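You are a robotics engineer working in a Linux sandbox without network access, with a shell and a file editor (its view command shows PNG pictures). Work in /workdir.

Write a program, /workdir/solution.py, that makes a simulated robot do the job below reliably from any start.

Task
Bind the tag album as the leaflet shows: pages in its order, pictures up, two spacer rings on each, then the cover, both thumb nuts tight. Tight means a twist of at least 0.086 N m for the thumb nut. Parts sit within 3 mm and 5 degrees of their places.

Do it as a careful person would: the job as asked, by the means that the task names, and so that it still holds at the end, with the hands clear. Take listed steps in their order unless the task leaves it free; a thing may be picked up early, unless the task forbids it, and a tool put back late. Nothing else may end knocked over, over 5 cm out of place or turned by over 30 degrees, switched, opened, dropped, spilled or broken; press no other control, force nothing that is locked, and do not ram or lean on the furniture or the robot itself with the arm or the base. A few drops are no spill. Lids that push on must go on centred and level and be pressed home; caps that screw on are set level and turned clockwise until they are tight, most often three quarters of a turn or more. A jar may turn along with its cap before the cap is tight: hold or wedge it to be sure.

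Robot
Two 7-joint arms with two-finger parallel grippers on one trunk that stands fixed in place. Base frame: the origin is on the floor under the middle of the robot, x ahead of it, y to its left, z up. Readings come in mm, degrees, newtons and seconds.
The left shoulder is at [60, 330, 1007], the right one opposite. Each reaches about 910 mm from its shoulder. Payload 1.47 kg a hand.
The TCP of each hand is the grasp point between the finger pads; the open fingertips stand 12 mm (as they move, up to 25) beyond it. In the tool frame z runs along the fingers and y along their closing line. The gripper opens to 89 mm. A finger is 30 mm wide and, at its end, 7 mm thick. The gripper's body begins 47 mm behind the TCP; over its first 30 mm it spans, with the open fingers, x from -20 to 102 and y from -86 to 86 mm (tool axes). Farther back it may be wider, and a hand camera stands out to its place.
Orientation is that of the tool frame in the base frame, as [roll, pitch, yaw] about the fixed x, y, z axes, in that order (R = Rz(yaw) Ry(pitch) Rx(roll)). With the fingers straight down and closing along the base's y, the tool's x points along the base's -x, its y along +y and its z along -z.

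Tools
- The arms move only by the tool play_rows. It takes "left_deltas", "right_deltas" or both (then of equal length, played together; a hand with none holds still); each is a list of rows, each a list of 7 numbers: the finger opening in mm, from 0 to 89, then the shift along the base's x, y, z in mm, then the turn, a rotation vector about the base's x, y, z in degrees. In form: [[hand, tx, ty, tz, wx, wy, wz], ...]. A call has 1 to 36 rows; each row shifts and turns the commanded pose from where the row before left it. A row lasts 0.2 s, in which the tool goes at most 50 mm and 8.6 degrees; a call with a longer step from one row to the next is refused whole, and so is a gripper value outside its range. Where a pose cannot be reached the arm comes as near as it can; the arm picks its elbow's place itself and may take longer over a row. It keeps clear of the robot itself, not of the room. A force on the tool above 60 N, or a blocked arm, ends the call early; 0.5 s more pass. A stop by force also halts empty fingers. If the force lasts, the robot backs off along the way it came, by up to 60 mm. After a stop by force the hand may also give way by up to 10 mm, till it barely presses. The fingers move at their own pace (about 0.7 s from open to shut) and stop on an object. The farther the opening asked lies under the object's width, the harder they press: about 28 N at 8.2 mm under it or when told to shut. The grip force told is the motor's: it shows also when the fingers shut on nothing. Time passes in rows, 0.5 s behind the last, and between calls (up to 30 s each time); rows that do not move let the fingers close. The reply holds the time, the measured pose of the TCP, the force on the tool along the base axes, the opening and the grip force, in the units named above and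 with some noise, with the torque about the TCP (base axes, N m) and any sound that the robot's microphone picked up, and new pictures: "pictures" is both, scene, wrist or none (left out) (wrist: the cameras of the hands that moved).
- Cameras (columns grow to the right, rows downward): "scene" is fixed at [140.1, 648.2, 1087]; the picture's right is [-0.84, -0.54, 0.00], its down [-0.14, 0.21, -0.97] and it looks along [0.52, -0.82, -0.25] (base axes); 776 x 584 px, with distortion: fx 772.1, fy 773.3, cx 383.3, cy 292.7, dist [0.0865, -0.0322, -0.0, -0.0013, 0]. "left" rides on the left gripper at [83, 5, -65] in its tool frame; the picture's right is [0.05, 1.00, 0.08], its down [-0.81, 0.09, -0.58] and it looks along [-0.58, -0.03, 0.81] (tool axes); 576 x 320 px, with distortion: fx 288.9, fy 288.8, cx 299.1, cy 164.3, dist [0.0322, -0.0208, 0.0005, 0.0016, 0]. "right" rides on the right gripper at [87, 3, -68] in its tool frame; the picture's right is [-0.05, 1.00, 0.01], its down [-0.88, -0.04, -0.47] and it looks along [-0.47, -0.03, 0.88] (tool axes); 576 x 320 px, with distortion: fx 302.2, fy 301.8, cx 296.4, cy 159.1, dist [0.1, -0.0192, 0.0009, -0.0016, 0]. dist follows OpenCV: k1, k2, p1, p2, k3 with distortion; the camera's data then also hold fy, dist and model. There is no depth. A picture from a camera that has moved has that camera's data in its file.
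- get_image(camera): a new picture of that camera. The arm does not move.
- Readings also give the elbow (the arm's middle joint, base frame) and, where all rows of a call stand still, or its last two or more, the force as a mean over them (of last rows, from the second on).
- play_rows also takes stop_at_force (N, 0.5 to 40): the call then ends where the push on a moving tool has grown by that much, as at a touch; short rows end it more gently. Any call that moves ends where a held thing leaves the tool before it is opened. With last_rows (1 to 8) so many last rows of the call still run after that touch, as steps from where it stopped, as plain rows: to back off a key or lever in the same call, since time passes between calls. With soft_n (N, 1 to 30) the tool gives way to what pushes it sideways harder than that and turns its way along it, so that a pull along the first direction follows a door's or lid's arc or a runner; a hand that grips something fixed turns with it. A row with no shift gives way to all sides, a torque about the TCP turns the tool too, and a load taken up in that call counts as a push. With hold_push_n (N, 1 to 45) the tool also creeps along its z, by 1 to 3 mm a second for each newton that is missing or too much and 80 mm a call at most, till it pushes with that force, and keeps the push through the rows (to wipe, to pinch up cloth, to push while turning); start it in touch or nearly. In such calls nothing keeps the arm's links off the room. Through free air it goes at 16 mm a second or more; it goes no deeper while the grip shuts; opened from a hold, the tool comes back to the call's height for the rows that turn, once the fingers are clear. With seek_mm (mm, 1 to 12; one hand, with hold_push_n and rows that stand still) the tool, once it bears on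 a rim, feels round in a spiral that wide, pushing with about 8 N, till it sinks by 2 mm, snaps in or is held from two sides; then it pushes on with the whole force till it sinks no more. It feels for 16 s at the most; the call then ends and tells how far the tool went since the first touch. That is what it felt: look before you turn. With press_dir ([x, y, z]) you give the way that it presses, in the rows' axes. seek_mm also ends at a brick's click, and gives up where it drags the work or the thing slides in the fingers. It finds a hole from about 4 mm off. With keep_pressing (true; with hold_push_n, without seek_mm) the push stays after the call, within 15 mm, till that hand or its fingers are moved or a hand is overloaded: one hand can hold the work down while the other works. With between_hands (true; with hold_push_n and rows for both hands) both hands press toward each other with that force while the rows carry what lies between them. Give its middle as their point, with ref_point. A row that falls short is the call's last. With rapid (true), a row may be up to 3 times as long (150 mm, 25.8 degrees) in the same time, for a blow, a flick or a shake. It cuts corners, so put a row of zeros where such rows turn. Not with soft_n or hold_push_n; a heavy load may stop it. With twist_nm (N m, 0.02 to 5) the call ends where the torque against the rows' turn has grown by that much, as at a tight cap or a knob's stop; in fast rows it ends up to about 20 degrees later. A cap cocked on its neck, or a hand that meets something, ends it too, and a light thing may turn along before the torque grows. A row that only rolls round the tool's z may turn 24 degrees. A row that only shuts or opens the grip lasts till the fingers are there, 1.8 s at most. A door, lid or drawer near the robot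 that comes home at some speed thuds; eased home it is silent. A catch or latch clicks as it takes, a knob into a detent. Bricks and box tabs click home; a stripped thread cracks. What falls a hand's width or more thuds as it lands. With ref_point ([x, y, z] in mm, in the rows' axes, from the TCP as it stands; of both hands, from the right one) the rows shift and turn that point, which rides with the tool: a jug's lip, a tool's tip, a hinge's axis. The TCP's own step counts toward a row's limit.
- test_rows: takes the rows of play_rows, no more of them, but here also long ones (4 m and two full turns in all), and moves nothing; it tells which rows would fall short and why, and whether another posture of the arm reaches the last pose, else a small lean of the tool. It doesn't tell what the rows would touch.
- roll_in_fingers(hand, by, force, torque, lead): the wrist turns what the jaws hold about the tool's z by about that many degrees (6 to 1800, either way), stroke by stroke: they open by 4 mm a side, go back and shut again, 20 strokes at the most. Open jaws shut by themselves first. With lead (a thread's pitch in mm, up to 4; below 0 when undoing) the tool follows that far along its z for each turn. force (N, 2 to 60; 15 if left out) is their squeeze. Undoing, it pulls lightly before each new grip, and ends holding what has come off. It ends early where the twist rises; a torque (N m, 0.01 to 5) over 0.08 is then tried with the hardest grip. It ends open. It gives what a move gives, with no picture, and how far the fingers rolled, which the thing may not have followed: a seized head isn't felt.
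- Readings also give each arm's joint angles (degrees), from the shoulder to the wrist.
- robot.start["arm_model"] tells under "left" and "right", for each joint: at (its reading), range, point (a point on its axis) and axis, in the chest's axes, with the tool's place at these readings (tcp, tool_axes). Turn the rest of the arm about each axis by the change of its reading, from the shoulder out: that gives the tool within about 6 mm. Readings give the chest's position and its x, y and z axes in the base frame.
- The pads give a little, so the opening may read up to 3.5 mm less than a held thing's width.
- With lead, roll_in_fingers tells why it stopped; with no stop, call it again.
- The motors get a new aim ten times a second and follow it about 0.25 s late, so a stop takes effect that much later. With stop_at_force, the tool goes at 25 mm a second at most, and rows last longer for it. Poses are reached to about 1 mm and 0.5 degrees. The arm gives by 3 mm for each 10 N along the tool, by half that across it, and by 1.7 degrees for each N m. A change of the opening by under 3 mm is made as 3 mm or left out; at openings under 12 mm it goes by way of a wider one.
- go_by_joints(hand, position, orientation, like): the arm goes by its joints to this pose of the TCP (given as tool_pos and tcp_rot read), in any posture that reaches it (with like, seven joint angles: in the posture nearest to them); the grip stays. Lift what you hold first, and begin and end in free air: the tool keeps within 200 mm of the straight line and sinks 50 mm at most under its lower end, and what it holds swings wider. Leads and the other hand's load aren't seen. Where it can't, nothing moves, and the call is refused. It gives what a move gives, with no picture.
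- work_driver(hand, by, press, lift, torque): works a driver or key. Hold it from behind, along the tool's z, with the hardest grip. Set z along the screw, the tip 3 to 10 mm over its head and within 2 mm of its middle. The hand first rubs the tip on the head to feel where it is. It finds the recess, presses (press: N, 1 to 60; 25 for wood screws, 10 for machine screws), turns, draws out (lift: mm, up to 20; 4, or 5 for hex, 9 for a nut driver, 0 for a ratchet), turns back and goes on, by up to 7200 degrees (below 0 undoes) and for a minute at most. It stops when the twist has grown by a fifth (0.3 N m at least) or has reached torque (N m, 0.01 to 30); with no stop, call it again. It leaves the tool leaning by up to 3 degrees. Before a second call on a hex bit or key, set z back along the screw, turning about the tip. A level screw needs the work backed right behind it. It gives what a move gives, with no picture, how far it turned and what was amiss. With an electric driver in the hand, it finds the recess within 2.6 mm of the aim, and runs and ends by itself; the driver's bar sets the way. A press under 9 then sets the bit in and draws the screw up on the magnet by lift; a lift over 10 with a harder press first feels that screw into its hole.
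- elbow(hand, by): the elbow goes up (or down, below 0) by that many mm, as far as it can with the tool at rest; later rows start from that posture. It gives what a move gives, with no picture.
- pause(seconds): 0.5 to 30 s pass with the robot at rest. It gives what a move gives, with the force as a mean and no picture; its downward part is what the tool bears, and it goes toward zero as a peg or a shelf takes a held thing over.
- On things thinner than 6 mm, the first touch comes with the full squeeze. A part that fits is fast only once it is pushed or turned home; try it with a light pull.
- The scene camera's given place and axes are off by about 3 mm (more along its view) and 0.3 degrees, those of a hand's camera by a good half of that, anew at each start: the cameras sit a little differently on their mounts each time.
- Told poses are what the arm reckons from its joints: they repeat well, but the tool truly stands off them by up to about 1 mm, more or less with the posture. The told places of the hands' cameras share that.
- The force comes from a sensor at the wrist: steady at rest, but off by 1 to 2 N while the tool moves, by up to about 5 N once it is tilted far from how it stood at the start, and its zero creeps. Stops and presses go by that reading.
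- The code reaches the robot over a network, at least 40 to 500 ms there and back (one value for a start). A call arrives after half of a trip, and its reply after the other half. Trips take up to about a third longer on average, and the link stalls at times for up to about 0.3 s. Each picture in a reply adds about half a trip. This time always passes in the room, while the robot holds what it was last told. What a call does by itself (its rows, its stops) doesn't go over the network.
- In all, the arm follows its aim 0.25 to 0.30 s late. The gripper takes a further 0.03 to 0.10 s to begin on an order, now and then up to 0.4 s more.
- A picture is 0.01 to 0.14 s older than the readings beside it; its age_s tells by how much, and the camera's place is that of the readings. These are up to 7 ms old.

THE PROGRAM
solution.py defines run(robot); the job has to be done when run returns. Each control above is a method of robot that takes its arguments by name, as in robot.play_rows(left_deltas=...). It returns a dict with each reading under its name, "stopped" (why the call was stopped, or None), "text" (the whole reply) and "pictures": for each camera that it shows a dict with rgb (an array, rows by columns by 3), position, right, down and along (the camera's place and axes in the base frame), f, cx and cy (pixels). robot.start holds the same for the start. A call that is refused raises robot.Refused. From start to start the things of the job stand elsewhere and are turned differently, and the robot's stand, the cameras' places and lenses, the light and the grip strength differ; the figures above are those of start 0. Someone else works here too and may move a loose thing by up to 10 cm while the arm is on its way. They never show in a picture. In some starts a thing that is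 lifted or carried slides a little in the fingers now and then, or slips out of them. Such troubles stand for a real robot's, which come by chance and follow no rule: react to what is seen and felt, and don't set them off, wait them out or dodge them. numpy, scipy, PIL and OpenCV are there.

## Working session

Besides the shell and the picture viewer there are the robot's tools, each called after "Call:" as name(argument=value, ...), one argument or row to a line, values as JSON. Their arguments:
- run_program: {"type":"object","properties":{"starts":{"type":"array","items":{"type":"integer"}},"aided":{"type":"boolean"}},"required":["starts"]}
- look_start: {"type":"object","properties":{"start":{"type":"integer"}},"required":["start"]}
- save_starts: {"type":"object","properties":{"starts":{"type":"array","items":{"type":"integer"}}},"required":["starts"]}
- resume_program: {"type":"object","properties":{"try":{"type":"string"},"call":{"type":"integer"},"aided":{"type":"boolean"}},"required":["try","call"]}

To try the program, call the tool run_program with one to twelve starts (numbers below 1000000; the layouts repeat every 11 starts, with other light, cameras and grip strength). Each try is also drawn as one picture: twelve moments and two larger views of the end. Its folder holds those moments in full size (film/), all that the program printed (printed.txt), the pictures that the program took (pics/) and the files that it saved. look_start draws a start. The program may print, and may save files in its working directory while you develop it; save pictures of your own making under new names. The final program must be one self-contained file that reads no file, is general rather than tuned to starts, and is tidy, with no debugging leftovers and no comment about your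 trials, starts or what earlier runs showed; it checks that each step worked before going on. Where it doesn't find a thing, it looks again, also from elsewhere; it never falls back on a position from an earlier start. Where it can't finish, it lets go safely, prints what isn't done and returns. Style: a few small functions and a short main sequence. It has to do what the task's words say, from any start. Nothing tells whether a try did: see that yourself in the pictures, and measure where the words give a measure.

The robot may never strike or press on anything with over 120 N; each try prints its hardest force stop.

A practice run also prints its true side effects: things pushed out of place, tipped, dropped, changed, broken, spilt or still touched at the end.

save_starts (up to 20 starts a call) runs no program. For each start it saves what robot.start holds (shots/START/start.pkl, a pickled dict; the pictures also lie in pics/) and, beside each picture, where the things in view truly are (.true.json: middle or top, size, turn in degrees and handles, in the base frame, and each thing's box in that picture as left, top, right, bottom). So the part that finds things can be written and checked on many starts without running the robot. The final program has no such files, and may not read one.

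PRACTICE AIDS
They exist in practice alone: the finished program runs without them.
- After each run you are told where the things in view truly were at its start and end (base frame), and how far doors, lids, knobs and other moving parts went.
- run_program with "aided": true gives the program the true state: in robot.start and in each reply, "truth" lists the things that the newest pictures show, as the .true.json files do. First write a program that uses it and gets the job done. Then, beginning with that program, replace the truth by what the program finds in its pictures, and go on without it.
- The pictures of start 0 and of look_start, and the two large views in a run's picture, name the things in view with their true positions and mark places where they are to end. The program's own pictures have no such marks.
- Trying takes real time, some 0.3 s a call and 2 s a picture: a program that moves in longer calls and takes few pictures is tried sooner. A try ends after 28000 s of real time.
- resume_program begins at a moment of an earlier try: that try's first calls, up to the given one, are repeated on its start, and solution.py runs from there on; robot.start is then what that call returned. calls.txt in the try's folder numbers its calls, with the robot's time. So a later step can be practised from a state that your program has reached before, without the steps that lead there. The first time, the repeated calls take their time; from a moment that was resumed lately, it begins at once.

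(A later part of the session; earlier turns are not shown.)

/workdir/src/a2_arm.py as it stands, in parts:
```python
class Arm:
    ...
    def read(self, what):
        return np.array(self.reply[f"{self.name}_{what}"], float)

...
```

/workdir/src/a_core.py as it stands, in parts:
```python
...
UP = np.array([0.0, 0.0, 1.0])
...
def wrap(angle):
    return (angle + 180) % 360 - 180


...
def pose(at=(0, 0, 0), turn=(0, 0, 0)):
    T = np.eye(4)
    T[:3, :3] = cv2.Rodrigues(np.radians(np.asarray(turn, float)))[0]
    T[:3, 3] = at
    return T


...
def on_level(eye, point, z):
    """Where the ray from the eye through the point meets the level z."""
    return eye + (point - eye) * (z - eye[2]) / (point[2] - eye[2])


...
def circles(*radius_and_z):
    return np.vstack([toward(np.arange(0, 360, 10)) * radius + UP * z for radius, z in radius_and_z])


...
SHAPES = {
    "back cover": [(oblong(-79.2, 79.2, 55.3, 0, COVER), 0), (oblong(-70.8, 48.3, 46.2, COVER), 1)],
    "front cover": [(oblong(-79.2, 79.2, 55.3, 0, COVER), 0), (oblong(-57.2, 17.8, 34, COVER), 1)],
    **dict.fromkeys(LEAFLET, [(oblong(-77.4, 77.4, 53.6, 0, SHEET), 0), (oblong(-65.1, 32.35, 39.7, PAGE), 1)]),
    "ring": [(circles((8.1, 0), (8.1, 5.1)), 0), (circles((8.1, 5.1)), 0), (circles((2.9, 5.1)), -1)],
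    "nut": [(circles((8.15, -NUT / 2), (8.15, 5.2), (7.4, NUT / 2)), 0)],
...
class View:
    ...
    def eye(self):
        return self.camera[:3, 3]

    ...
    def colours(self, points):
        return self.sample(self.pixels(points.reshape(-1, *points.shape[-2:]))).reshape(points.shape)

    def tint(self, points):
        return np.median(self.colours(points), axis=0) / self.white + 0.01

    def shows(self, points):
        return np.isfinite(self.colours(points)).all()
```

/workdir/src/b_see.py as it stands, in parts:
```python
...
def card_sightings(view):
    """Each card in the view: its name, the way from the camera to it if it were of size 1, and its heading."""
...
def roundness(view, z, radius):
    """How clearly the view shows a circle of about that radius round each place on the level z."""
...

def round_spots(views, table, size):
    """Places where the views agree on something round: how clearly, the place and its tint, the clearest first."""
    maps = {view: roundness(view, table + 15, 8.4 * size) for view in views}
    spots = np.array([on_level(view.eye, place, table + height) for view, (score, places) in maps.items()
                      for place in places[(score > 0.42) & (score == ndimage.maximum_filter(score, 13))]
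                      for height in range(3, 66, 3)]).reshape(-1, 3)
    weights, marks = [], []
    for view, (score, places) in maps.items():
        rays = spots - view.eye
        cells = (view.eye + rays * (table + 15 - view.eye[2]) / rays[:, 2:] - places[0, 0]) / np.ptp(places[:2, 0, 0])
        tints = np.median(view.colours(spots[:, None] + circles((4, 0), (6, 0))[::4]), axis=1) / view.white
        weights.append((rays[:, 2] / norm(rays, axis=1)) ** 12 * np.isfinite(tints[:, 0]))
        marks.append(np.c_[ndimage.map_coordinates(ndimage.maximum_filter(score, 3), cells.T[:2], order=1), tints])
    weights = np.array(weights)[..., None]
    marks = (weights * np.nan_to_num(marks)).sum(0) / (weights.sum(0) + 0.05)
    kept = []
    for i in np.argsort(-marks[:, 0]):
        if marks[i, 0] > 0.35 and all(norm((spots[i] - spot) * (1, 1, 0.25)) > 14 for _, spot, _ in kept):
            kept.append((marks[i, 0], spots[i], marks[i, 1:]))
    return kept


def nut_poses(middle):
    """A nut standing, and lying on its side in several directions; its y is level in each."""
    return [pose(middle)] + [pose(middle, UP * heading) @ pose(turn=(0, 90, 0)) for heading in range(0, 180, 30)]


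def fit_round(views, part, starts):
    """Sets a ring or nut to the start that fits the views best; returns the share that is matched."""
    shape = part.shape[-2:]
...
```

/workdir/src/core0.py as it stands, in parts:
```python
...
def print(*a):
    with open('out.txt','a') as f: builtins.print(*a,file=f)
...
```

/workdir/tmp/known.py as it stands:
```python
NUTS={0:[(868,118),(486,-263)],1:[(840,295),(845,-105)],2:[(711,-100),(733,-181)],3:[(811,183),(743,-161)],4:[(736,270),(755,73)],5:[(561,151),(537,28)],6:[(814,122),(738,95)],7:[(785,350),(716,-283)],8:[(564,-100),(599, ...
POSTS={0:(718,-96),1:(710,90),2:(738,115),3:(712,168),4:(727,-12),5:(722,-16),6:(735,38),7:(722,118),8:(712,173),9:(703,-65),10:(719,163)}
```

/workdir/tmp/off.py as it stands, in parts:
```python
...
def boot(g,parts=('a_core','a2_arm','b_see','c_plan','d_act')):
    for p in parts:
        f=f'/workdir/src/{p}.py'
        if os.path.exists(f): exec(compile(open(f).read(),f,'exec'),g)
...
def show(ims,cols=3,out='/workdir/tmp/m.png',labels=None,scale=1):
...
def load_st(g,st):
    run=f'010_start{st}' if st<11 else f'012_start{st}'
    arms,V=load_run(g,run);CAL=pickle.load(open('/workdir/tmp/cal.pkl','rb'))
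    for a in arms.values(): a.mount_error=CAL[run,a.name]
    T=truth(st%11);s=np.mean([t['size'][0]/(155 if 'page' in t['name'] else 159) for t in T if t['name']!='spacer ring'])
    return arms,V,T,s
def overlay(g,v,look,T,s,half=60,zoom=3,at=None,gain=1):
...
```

```bash
cd /workdir && python3 - <<'E'
s=open('src/b_see.py').read()
s=s.replace("/ self.white + 0.05","/ self.white + 0.01")
a=s.index('def round_spots');b=s.index('def nut_poses')
s=s[:a]+'''def round_spots(views, table, size):
    """Places where the views agree on something round, each with how clearly; the clearest first."""
    z = table + 15
    maps = {view: roundness(view, z, 8.4 * size) for view in views}
    spots = np.array([[on_level(view.eye, place, table + height) for height in range(3, 40, 3)]
                      for view, (score, places) in maps.items()
                      for place in places[(score > 0.42) & (score == ndimage.maximum_filter(score, 13))]])
    total, weights, kept = 0, 0.05, []
    for view, (score, places) in maps.items() if len(spots) else ():
        cells = (on_level(view.eye, spots, z) - places[0, 0]) / np.ptp(places[:2, 0, 0])
        weight = ((spots - view.eye)[..., 2] / norm(spots - view.eye, axis=2)) ** 10
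        weight *= np.isfinite(view.colours(spots[:, :, None] + circles((9, 0))[::6])).all((2, 3))
        total += weight * ndimage.map_coordinates(ndimage.maximum_filter(score, 3), cells.T[:2], order=1).T
        weights += weight
    for clear, ray in sorted(zip(total / weights, spots), key=lambda pair: -pair[0].max()):
        if clear.max() > 0.42 and all(norm((ray[clear.argmax()] - spot)[:2]) > 14 for spot, _ in kept):
            kept.append((ray[clear.argmax()], clear.max()))
    return kept


def paleness(views, spot):
    """Blue against red in the thing at the spot, low for brass; high for colours that are not of wood or brass."""
    steep = sorted((view for view in views if view.shows(spot + circles((7, 0)))), key=lambda v: norm(v.eye - spot))
    tints = np.vstack([view.colours(spot + circles((4, 0), (6, 0))) / view.white + 0.01 for view in steep[:3]])
    green, blue = tints.T[1:] / tints.T[0]
    return np.percentile(blue, 20) + 3 * max(abs(np.median(green) - 0.83) - 0.17, 0)


'''+s[b:]
open('src/b_see.py','w').write(s)
s=open('src/a_core.py').read()
s=s.replace("(point[2] - eye[2])","(point - eye)[..., 2:]")
open('src/a_core.py','w').write(s)
E
cat > tmp/t14.py <<'E'
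import sys;sys.path.insert(0,'tmp')
from off import *
import warnings;warnings.simplefilter('ignore')
import known
boot(globals())
R={};D={};ims=[];L=[]
for st in range(22):
    arms,V,T,s=load_st(globals(),st);z=np.mean([t['foot_top_z'][0] for t in T if 'page' in t['name']])
    S=[v for v in V if 'survey' in v.tag];e=[]
    for v in S:
        for n,(w,h) in {n:(w,h) for n,w,h in card_sightings(v)}.items():
            t=[t for t in T if t['name']==n] or [dict(centre=np.array([*known.POSTS[st%11],z])-(0,60,0),yaw=-90)]
            if norm((v.eye+w*s-t[0]['centre'])[:2])>45 or abs(wrap(h-180-t[0]['yaw']))>30: ims.append(overlay(globals(),v,SHAPES[n],pose(v.eye+w*s,UP*h),s,half=100,zoom=1.3));L.append((st,n))
    F=round_spots(S,z-12.3,s)
    G=[('ring',np.array(t['centre'][:2]),5) for t in T if t['name']=='spacer ring']+[('nut',np.array(c),20) for c in known.NUTS[st%11]]
    D[st]=[(next((k for k,c,r in G if norm(p[:2]-c)<r),'other'),q,p[2]-z+12.3,paleness(S,p),*p[:2]) for p,q in F]+[('other',0,0,1,0,0)]
    g=lambda k:np.array([d[1:] for d in D[st] if d[0]==k])
    r=g('ring');b=np.median(r[:,2]);sc=lambda A:A[:,0]-np.maximum(A[:,2]/b,.6)+.6
    o=g('other');o=o[np.argmax(sc(o))]
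    print(st,'rings',len(r),r[:,0].min().round(2),b.round(2),(r[:,2].min()/b).round(2),'nuts',*[np.r_[n[:2],n[2]/b] for n in g('nut')],'sc',sc(g('nut')),'other',sc(o[None]),o/(1,1,b,1,1),g('other')[:,0].max().round(2))
if ims: show(ims,7,labels=L)
E
time python3 tmp/t14.py 2>&1 | sed 's/array//g; s/  */ /g' | tail -70
```

```text
0 rings 10 0.87 0.8 0.95 nuts [0.72 9. 0.34] [0.56 6. 0.21] sc [0.72 0.56] other [-0.21] [ 0.44 3. 1.25 770.68 -499.59] 0.49
1 rings 10 0.89 0.71 0.95 nuts [ 0.73 12. 0.28] [ 0.71 12. 0.34] sc [0.73 0.71] other [0.09] [ 0.45 6. 0.96 533.2 344.04] 0.52
2 rings 10 0.88 0.7 0.97 nuts [ 0.7 27. 0.32] [ 0.59 12. 0.3 ] sc [0.7 0.59] other [0.42] [ 0.49 12. 0.67 786.63 -216.61] 0.53
3 rings 10 0.8 0.7 0.91 nuts [ 0.74 12. 0.04] [ 0.58 24. 0.06] sc [0.74 0.58] other [0.32] [ 0.48 15. 0.76 745.57 372.57] 0.48
4 rings 10 0.87 0.75 0.96 nuts [ 0.75 24. 0.6 ] [ 0.67 12. 0.55] sc [0.75 0.67] other [-0.18] [ 0.49 18. 1.27 687.46 -256.84] 0.49
5 rings 10 0.89 0.68 0.95 nuts [0.71 3. 0.42] [0.68 6. 0.37] sc [0.71 0.68] other [0.01] [ 0.44 9. 1.02 533.76 -329.15] 0.54
6 rings 10 0.84 0.75 0.96 nuts [ 0.74 12. 0.32] [ 0.68 12. 0.31] sc [0.74 0.68] other [0.04] [ 0.47 18. 1.03 584.47 297.69] 0.47
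7 rings 10 0.87 0.69 0.93 nuts [ 0.75 12. 0.52] [ 0.59 12. 0.48] sc [0.75 0.59] other [0.17] [ 0.43 9. 0.86 788.83 -132.7 ] 0.5
8 rings 10 0.86 0.68 0.92 nuts [ 0.63 12. 0.58] [0.6 3. 0.53] sc [0.63 0.6 ] other [0.47] [ 0.53 6. 0.66 800.78 389.39] 0.53
9 rings 10 0.86 0.67 0.87 nuts [0.7 6. 0.32] [ 0.65 24. 0.25] sc [0.7 0.65] other [0.25] [ 0.46 6. 0.81 635.98 144.62] 0.46
10 rings 10 0.84 0.71 0.95 nuts [ 0.71 12. 0.32] [ 0.7 15. 0.08] sc [0.71 0.7 ] other [0.22] [ 0.45 12. 0.83 651.86 324.41] 0.53
11 rings 10 0.91 0.65 0.92 nuts [ 0.64 12. 0.5 ] [0.57 6. 0.65] sc [0.64 0.52] other [-0.38] [ 0.56 18. 1.54 728.95 -509.48] 0.56
12 rings 10 0.86 0.69 0.91 nuts [ 0.72 12. 0.46] [0.67 9. 0.56] sc [0.72 0.67] other [0.5] [ 0.6 33. 0.7 979.26 59.1 ] 0.6
13 rings 10 0.88 0.71 0.95 nuts [ 0.7 30. 0.49] [ 0.69 15. 0.68] sc [0.7 0.6] other [0.54] [ 0.61 36. 0.68 963.85 26.18] 0.61
14 rings 10 0.9 0.57 0.91 nuts [ 0.74 12. 0.26] [ 0.69 27. 0.1 ] sc [0.74 0.69] other [0.11] [ 0.47 12. 0.96 744.53 374.3 ] 0.56
15 rings 10 0.86 0.8 0.96 nuts [ 0.82 24. 0.31] [ 0.78 12. 0.27] sc [0.82 0.78] other [-0.19] [ 0.51 18. 1.29 687.4 -256.36] 0.51
16 rings 10 0.84 0.76 0.95 nuts [0.68 6. 0.38] [0.66 9. 0.4 ] sc [0.68 0.66] other [0.45] [ 0.52 18. 0.68 973.58 -116.49] 0.55
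17 rings 10 0.89 0.67 0.93 nuts [0.77 9. 0.23] [0.74 6. 0.21] sc [0.77 0.74] other [0.13] [ 0.44 6. 0.91 791.25 -411.86] 0.51
18 rings 10 0.86 0.73 0.93 nuts [ 0.72 15. 0.39] [ 0.63 15. 0.46] sc [0.72 0.63] other [0.44] [ 0.44 24. 0.55 977.92 8.83] 0.55
19 rings 10 0.87 0.66 0.95 nuts [ 0.82 15. 0.67] [0.67 9. 0.47] sc [0.75 0.67] other [0.27] [ 0.5 9. 0.83 799.6 390.19] 0.51
20 rings 10 0.87 0.73 0.95 nuts [0.6 3. 0.56] [ 0.59 24. 0.49] sc [0.6 0.59] other [0.06] [ 0.43 9. 0.96 625.87 -276.61] 0.56
21 rings 10 0.87 0.62 0.89 nuts [ 0.72 12. 0.4 ] [0.71 6. 0.36] sc [0.72 0.71] other [-0.16] [ 0.44 12. 1.2 650.56 325.49] 0.52
real	0m53.111s
user	0m50.420s
sys	0m4.852s
```

View /workdir/tmp/m.png

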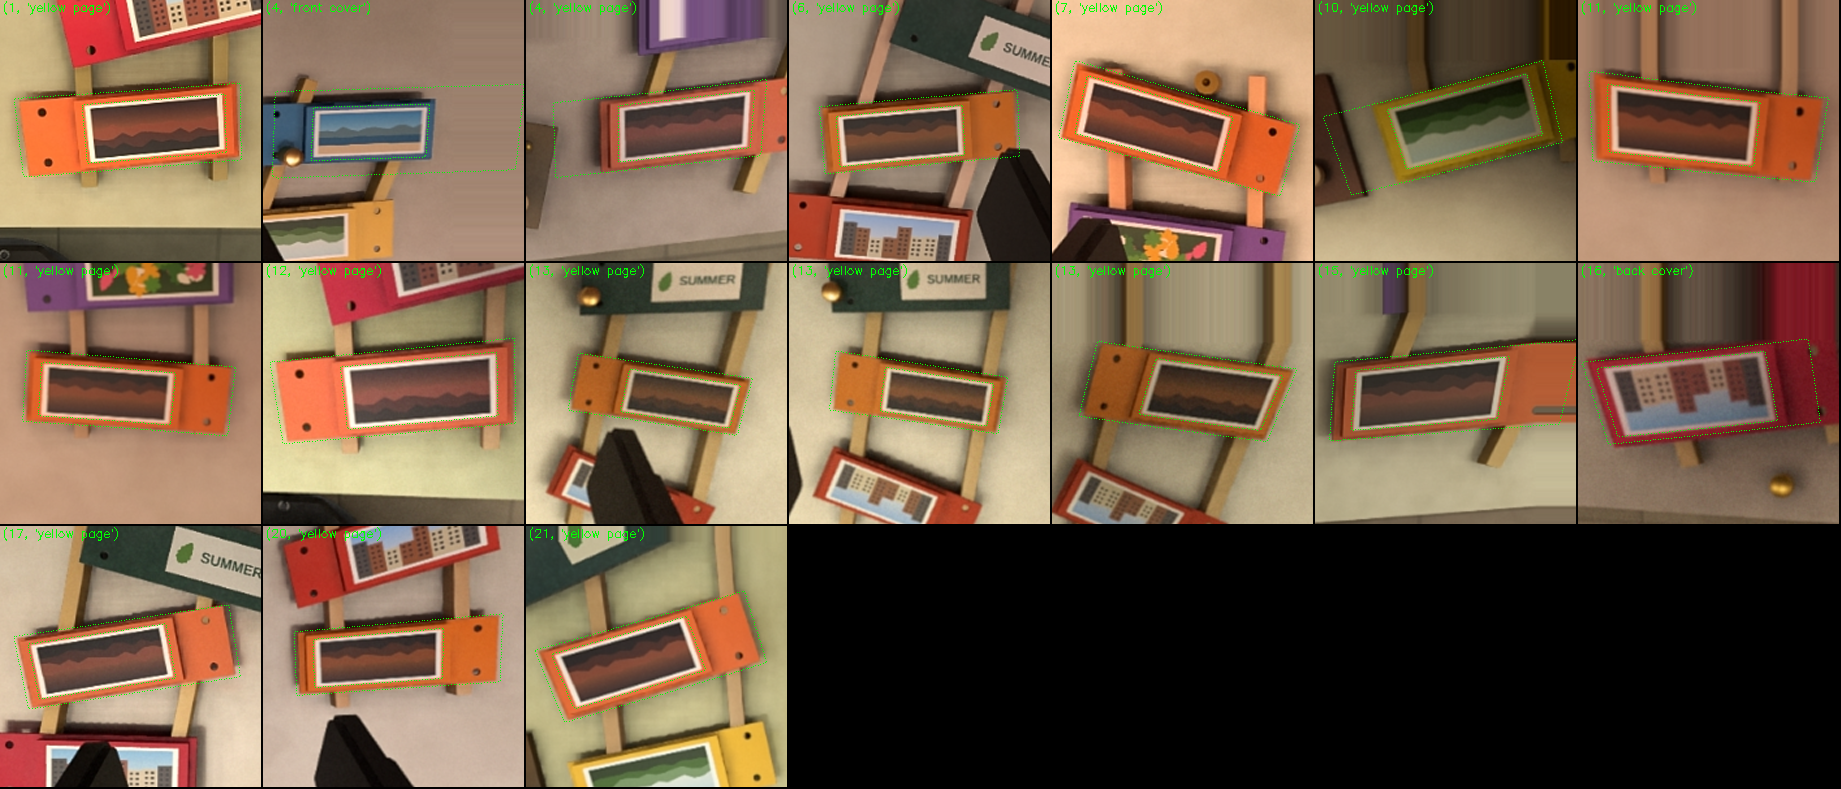

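```bash
cd /workdir && cat src/a_core.py && cat src/a2_arm.py
```

```text
"""Binds the tag album: five pages with two spacer rings on each, the front cover and two thumb nuts."""
from functools import cached_property
from itertools import product

import cv2
import numpy as np
from numpy.linalg import inv, norm
from scipy import ndimage
from scipy.spatial.transform import Rotation

UP = np.array([0.0, 0.0, 1.0])


class Trouble(Exception):
    """A step did not work out."""


# ---------------------------------------------------------------- geometry (mm, degrees, 4 x 4 poses)

def wrap(angle):
    return (angle + 180) % 360 - 180


def azimuth(v):
    return np.degrees(np.arctan2(v[1], v[0]))


def toward(angle):
    a = np.radians(angle)
    return np.stack([np.cos(a), np.sin(a), 0 * a], -1)


def pose(at=(0, 0, 0), turn=(0, 0, 0)):
    T = np.eye(4)
    T[:3, :3] = cv2.Rodrigues(np.radians(np.asarray(turn, float)))[0]
    T[:3, 3] = at
    return T


def turn_of(T):
    return Rotation.from_matrix(T[:3, :3]).as_rotvec(degrees=True)


def carry(T, points):
    return np.asarray(points, float) @ T[:3, :3].T + T[:3, 3]


def raised(T, by):
    return pose(UP * by) @ T


def attitude(heading, pitch=0, roll=0):
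    """Fingers down with the camera on the side of the heading; pitch lifts the camera."""
    return pose(turn=UP * heading) @ pose(turn=(roll, 0, 0)) @ pose(turn=(0, -pitch, 0)) @ np.diag([1.0, -1, -1, 1])


def lean_and_heading(T):
    axis = np.cross(-UP, T[:3, 2])
    lean = axis / max(norm(axis), 1e-9) * np.degrees(np.arctan2(norm(axis), -T[2, 2]))
    return lean, azimuth((pose(turn=-lean) @ T)[:3, 0])


def on_level(eye, point, z):
    """Where the ray from the eye through the point meets the level z."""
    return eye + (point - eye) * (z - eye[2]) / (point - eye)[..., 2:]


def grid(xs, ys, zs):
    return np.array(list(product(xs, ys, zs)), float)


def oblong(start, end, width, *zs):
    return grid((start, end), (-width / 2, width / 2), zs)


def circles(*radius_and_z):
    return np.vstack([toward(np.arange(0, 360, 10)) * radius + UP * z for radius, z in radius_and_z])


# ---------------------------------------------------------------- the kit
# A shape is a list of convex bodies, the whole part first. Each comes with 1 if it looks lighter than what
# surrounds it, -1 if darker and 0 if either. A card's x points to its holes. The figures hold for a kit of
# size 1; the size of the kit at hand is measured.

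LEAFLET = ["blue page", "orange page", "purple page", "yellow page", "red page"]
HOLES = grid([62.7], (-17.8, 17.8), [0])
COVER, SHEET, PAGE, NUT, POST = 5, 1.5, 6.7, 13.4, 52
SHAPES = {
    "back cover": [(oblong(-79.2, 79.2, 55.3, 0, COVER), 0), (oblong(-70.8, 48.3, 46.2, COVER), 1)],
    "front cover": [(oblong(-79.2, 79.2, 55.3, 0, COVER), 0), (oblong(-57.2, 17.8, 34, COVER), 1)],
    **dict.fromkeys(LEAFLET, [(oblong(-77.4, 77.4, 53.6, 0, SHEET), 0), (oblong(-65.1, 32.35, 39.7, PAGE), 1)]),
    "ring": [(circles((8.1, 0), (8.1, 5.1)), 0), (circles((8.1, 5.1)), 0), (circles((2.9, 5.1)), -1)],
    "nut": [(circles((8.15, -NUT / 2), (8.15, 5.2), (7.4, NUT / 2)), 0)],
}
# A card's colour against the white of its panel, and how light the picture in that panel is.
TINTS = {"blue page": (0.49, 0.73, 1, 0.65), "orange page": (1, 0.59, 0.34, 0.32), "red page": (1, 0.42, 0.34, 0.8),
         "purple page": (0.85, 0.65, 1, 0.46), "yellow page": (1, 0.84, 0.36, 0.61), "cover": (0.77, 1, 0.95, 1.08)}


class Part:
    def __init__(self, name, place, size):
        self.name, self.pose, self.size = name, place, size
        self.shape = [(body * size, polarity) for body, polarity in SHAPES[name]]
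        self.body = np.vstack([body for body, _ in self.shape])
        self.width = np.ptp(self.body[:, 1])
        self.round = name in ("ring", "nut")

    @property
    def at(self):
        return self.pose[:3, 3]


# ---------------------------------------------------------------- cameras and arms

def tip_length(opening):
    """How far the fingertips stand beyond the TCP."""
    return np.interp(opening, [0, 16, 30, 42, 54, 62, 70, 89], [24.8, 25.3, 25, 24.1, 22.5, 20.9, 18.7, 12.5])


class View:
    """A picture from a hand's camera, with the means to look up points of the room in it."""

    def __init__(self, arm, picture):
        self.arm, self.picture, self.tool, self.opening = arm, picture, arm.tool, arm.width
        self.told = pose(picture["position"])
        self.told[:3, :3] = np.column_stack([picture[k] for k in ("right", "down", "along")])
        self.white = np.percentile(picture["rgb"][::4, ::4], 75, axis=(0, 1)) + 1

    @property
    def camera(self):
        return self.told @ self.arm.mount_error

    @property
    def eye(self):
        return self.camera[:3, 3]

    @cached_property
    def image(self):
        self.image = cv2.GaussianBlur(np.float32(self.picture["rgb"]), (0, 0), 0.6)
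        half, tip = self.opening / 2, tip_length(self.opening)
        finger = np.r_[grid((-16, 17), (half, half + 9), [tip + 1]), grid((-16, 17), (half, half + 24), [-25])]
        for side in (1, -1):
            self.hide(carry(self.tool, finger * (1, side, 1)))
        return self.image

    def hide(self, points):
        cv2.fillConvexPoly(self.image, cv2.convexHull(np.int32(self.pixels(points).round())), (np.nan,) * 3)

    def pixels(self, points):
        p = carry(inv(self.camera), points)
        x, y = np.moveaxis(np.clip(p[..., :2] / np.maximum(p[..., 2:], 1), -4, 4), -1, 0)
        lens, r = self.picture, np.minimum(x * x + y * y, 2.2)
        k1, k2, p1, p2, k3 = lens.get("dist", np.zeros(5))
        gain = np.polyval([k3, k2, k1, 1], r)
        u = x * gain + 2 * p1 * x * y + p2 * (r + 2 * x * x)
        v = y * gain + 2 * p2 * x * y + p1 * (r + 2 * y * y)
        return np.stack([u * lens["f"] + lens["cx"], v * lens.get("fy", lens["f"]) + lens["cy"]], -1)

    def sample(self, pixels):
        """Colours at a grid of pixels; NaN outside the picture and where it is hidden."""
        return cv2.remap(self.image, np.float32(pixels), None, cv2.INTER_LINEAR, borderValue=(np.nan,) * 3)

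    def colours(self, points):
        return self.sample(self.pixels(points.reshape(-1, *points.shape[-2:]))).reshape(points.shape)

    def tint(self, points):
        return np.median(self.colours(points), axis=0) / self.white + 0.01

    def shows(self, points):
        return np.isfinite(self.colours(points)).all()


class Arm:
    def __init__(self, robot, name):
        self.robot, self.name, self.reply = robot, name, robot.start
        self.side = 1 if name == "left" else -1
        self.shoulder = np.add(robot.start["chest position"], robot.start["arm_model"][name]["point"][0])
        self.mount_error = np.eye(4)
        self.aim, self.grip = self.tool, self.width
        self.mount = inv(self.tool) @ View(self, robot.start["pictures"][name]).told

    def read(self, what):
        return np.array(self.reply[f"{self.name}_{what}"], float)

    @property
    def tool(self):
        turn = Rotation.from_euler("xyz", self.read("tcp_rot"), degrees=True)
        return pose(self.read("tool_pos"), turn.as_rotvec(degrees=True))

    @property
    def width(self):
        return float(self.read("width"))

    def outward(self, point):
        return azimuth(point - self.shoulder)

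    def distance(self, point):
        return norm((point - self.shoulder)[:2])

    def slack(self, T):
        """How much farther the arm could stretch at this pose of the tool."""
        x, y, z = (self.shoulder - T[:3, 3]) @ T[:3, :3]
        return 647.5 - np.hypot(z + 246.8, np.hypot(x, y) - 76)

    def wrist_turn(self, T):
        """The heading counted from the middle of the last joint's range."""
        return wrap(lean_and_heading(T)[1] - self.outward(T[:3, 3]))

    def rows_to(self, goal, step):
        """Rows from the commanded pose to the goal that turn the way round which the wrist can go."""
        ends = [np.r_[T[:3, 3], lean_and_heading(T)[0], self.outward(T[:3, 3]) + self.wrist_turn(T)]
                for T in (self.aim, goal)]
        way = ends[1] - ends[0]
        count = int(max(norm(way[:3]) / step, (norm(way[3:6]) + abs(way[6])) / min(step, 8))) + 1
        rows = []
        for c in np.linspace(*ends, count + 1)[1:]:
            T = pose(c[:3], c[3:6]) @ attitude(c[6])
            rows.append(np.r_[self.grip, (T - self.aim)[:3, 3], turn_of(T @ inv(self.aim))].tolist())
            self.aim = T
        return rows

    def move(self, *goals, grip=None, step=35, rest=0, **options):
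        """Goes through the goals; returns whether a stop ended the move."""
        self.grip = self.grip if grip is None else float(np.clip(grip, 0, 89))
        rows = [row for goal in goals for row in self.rows_to(goal, step)]
        rows += [[self.grip, 0, 0, 0, 0, 0, 0]] * max(rest, not rows)
        pictures = options.pop("pictures", "none")
        while rows:
            part, rows = rows[:36], rows[36:]
            self.reply = self.robot.play_rows(**{f"{self.name}_deltas": part}, **options,
                                              pictures="none" if rows else pictures)
            if self.reply["stopped"]:
                self.aim = self.tool
                return True
            if "out of reach" in self.reply["text"]:
                self.aim = self.tool
                raise Trouble(f"the {self.name} arm falls short")
        return False

    def unwind(self, goal):
        """Goes to the goal by the joints, into the posture with the elbow up."""
        like = [-self.side * self.outward(goal[:3, 3]), 15, 0, 105, 0, 60, self.side * self.wrist_turn(goal)]
        self.reply = self.robot.go_by_joints(
            hand=self.name, position=goal[:3, 3].tolist(), like=[float(a) for a in like],
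            orientation=Rotation.from_matrix(goal[:3, :3]).as_euler("xyz", degrees=True).tolist())
        self.aim = goal

    def look(self, *goals, **options):
        if self.move(*goals, rest=2, pictures="wrist", **options):
            raise Trouble(f"the {self.name} hand met something")
        return View(self, self.reply["pictures"][self.name])

    def sighting(self, point, distance, turned):
        """The pose of the tool, turned as given, that has the point in clear view of the camera."""
        eye = carry(self.mount @ self.mount_error, (0, 0, 0))
        return pose(point) @ turned @ pose(-eye - distance * np.array([-0.375, 0, 0.927]))
```

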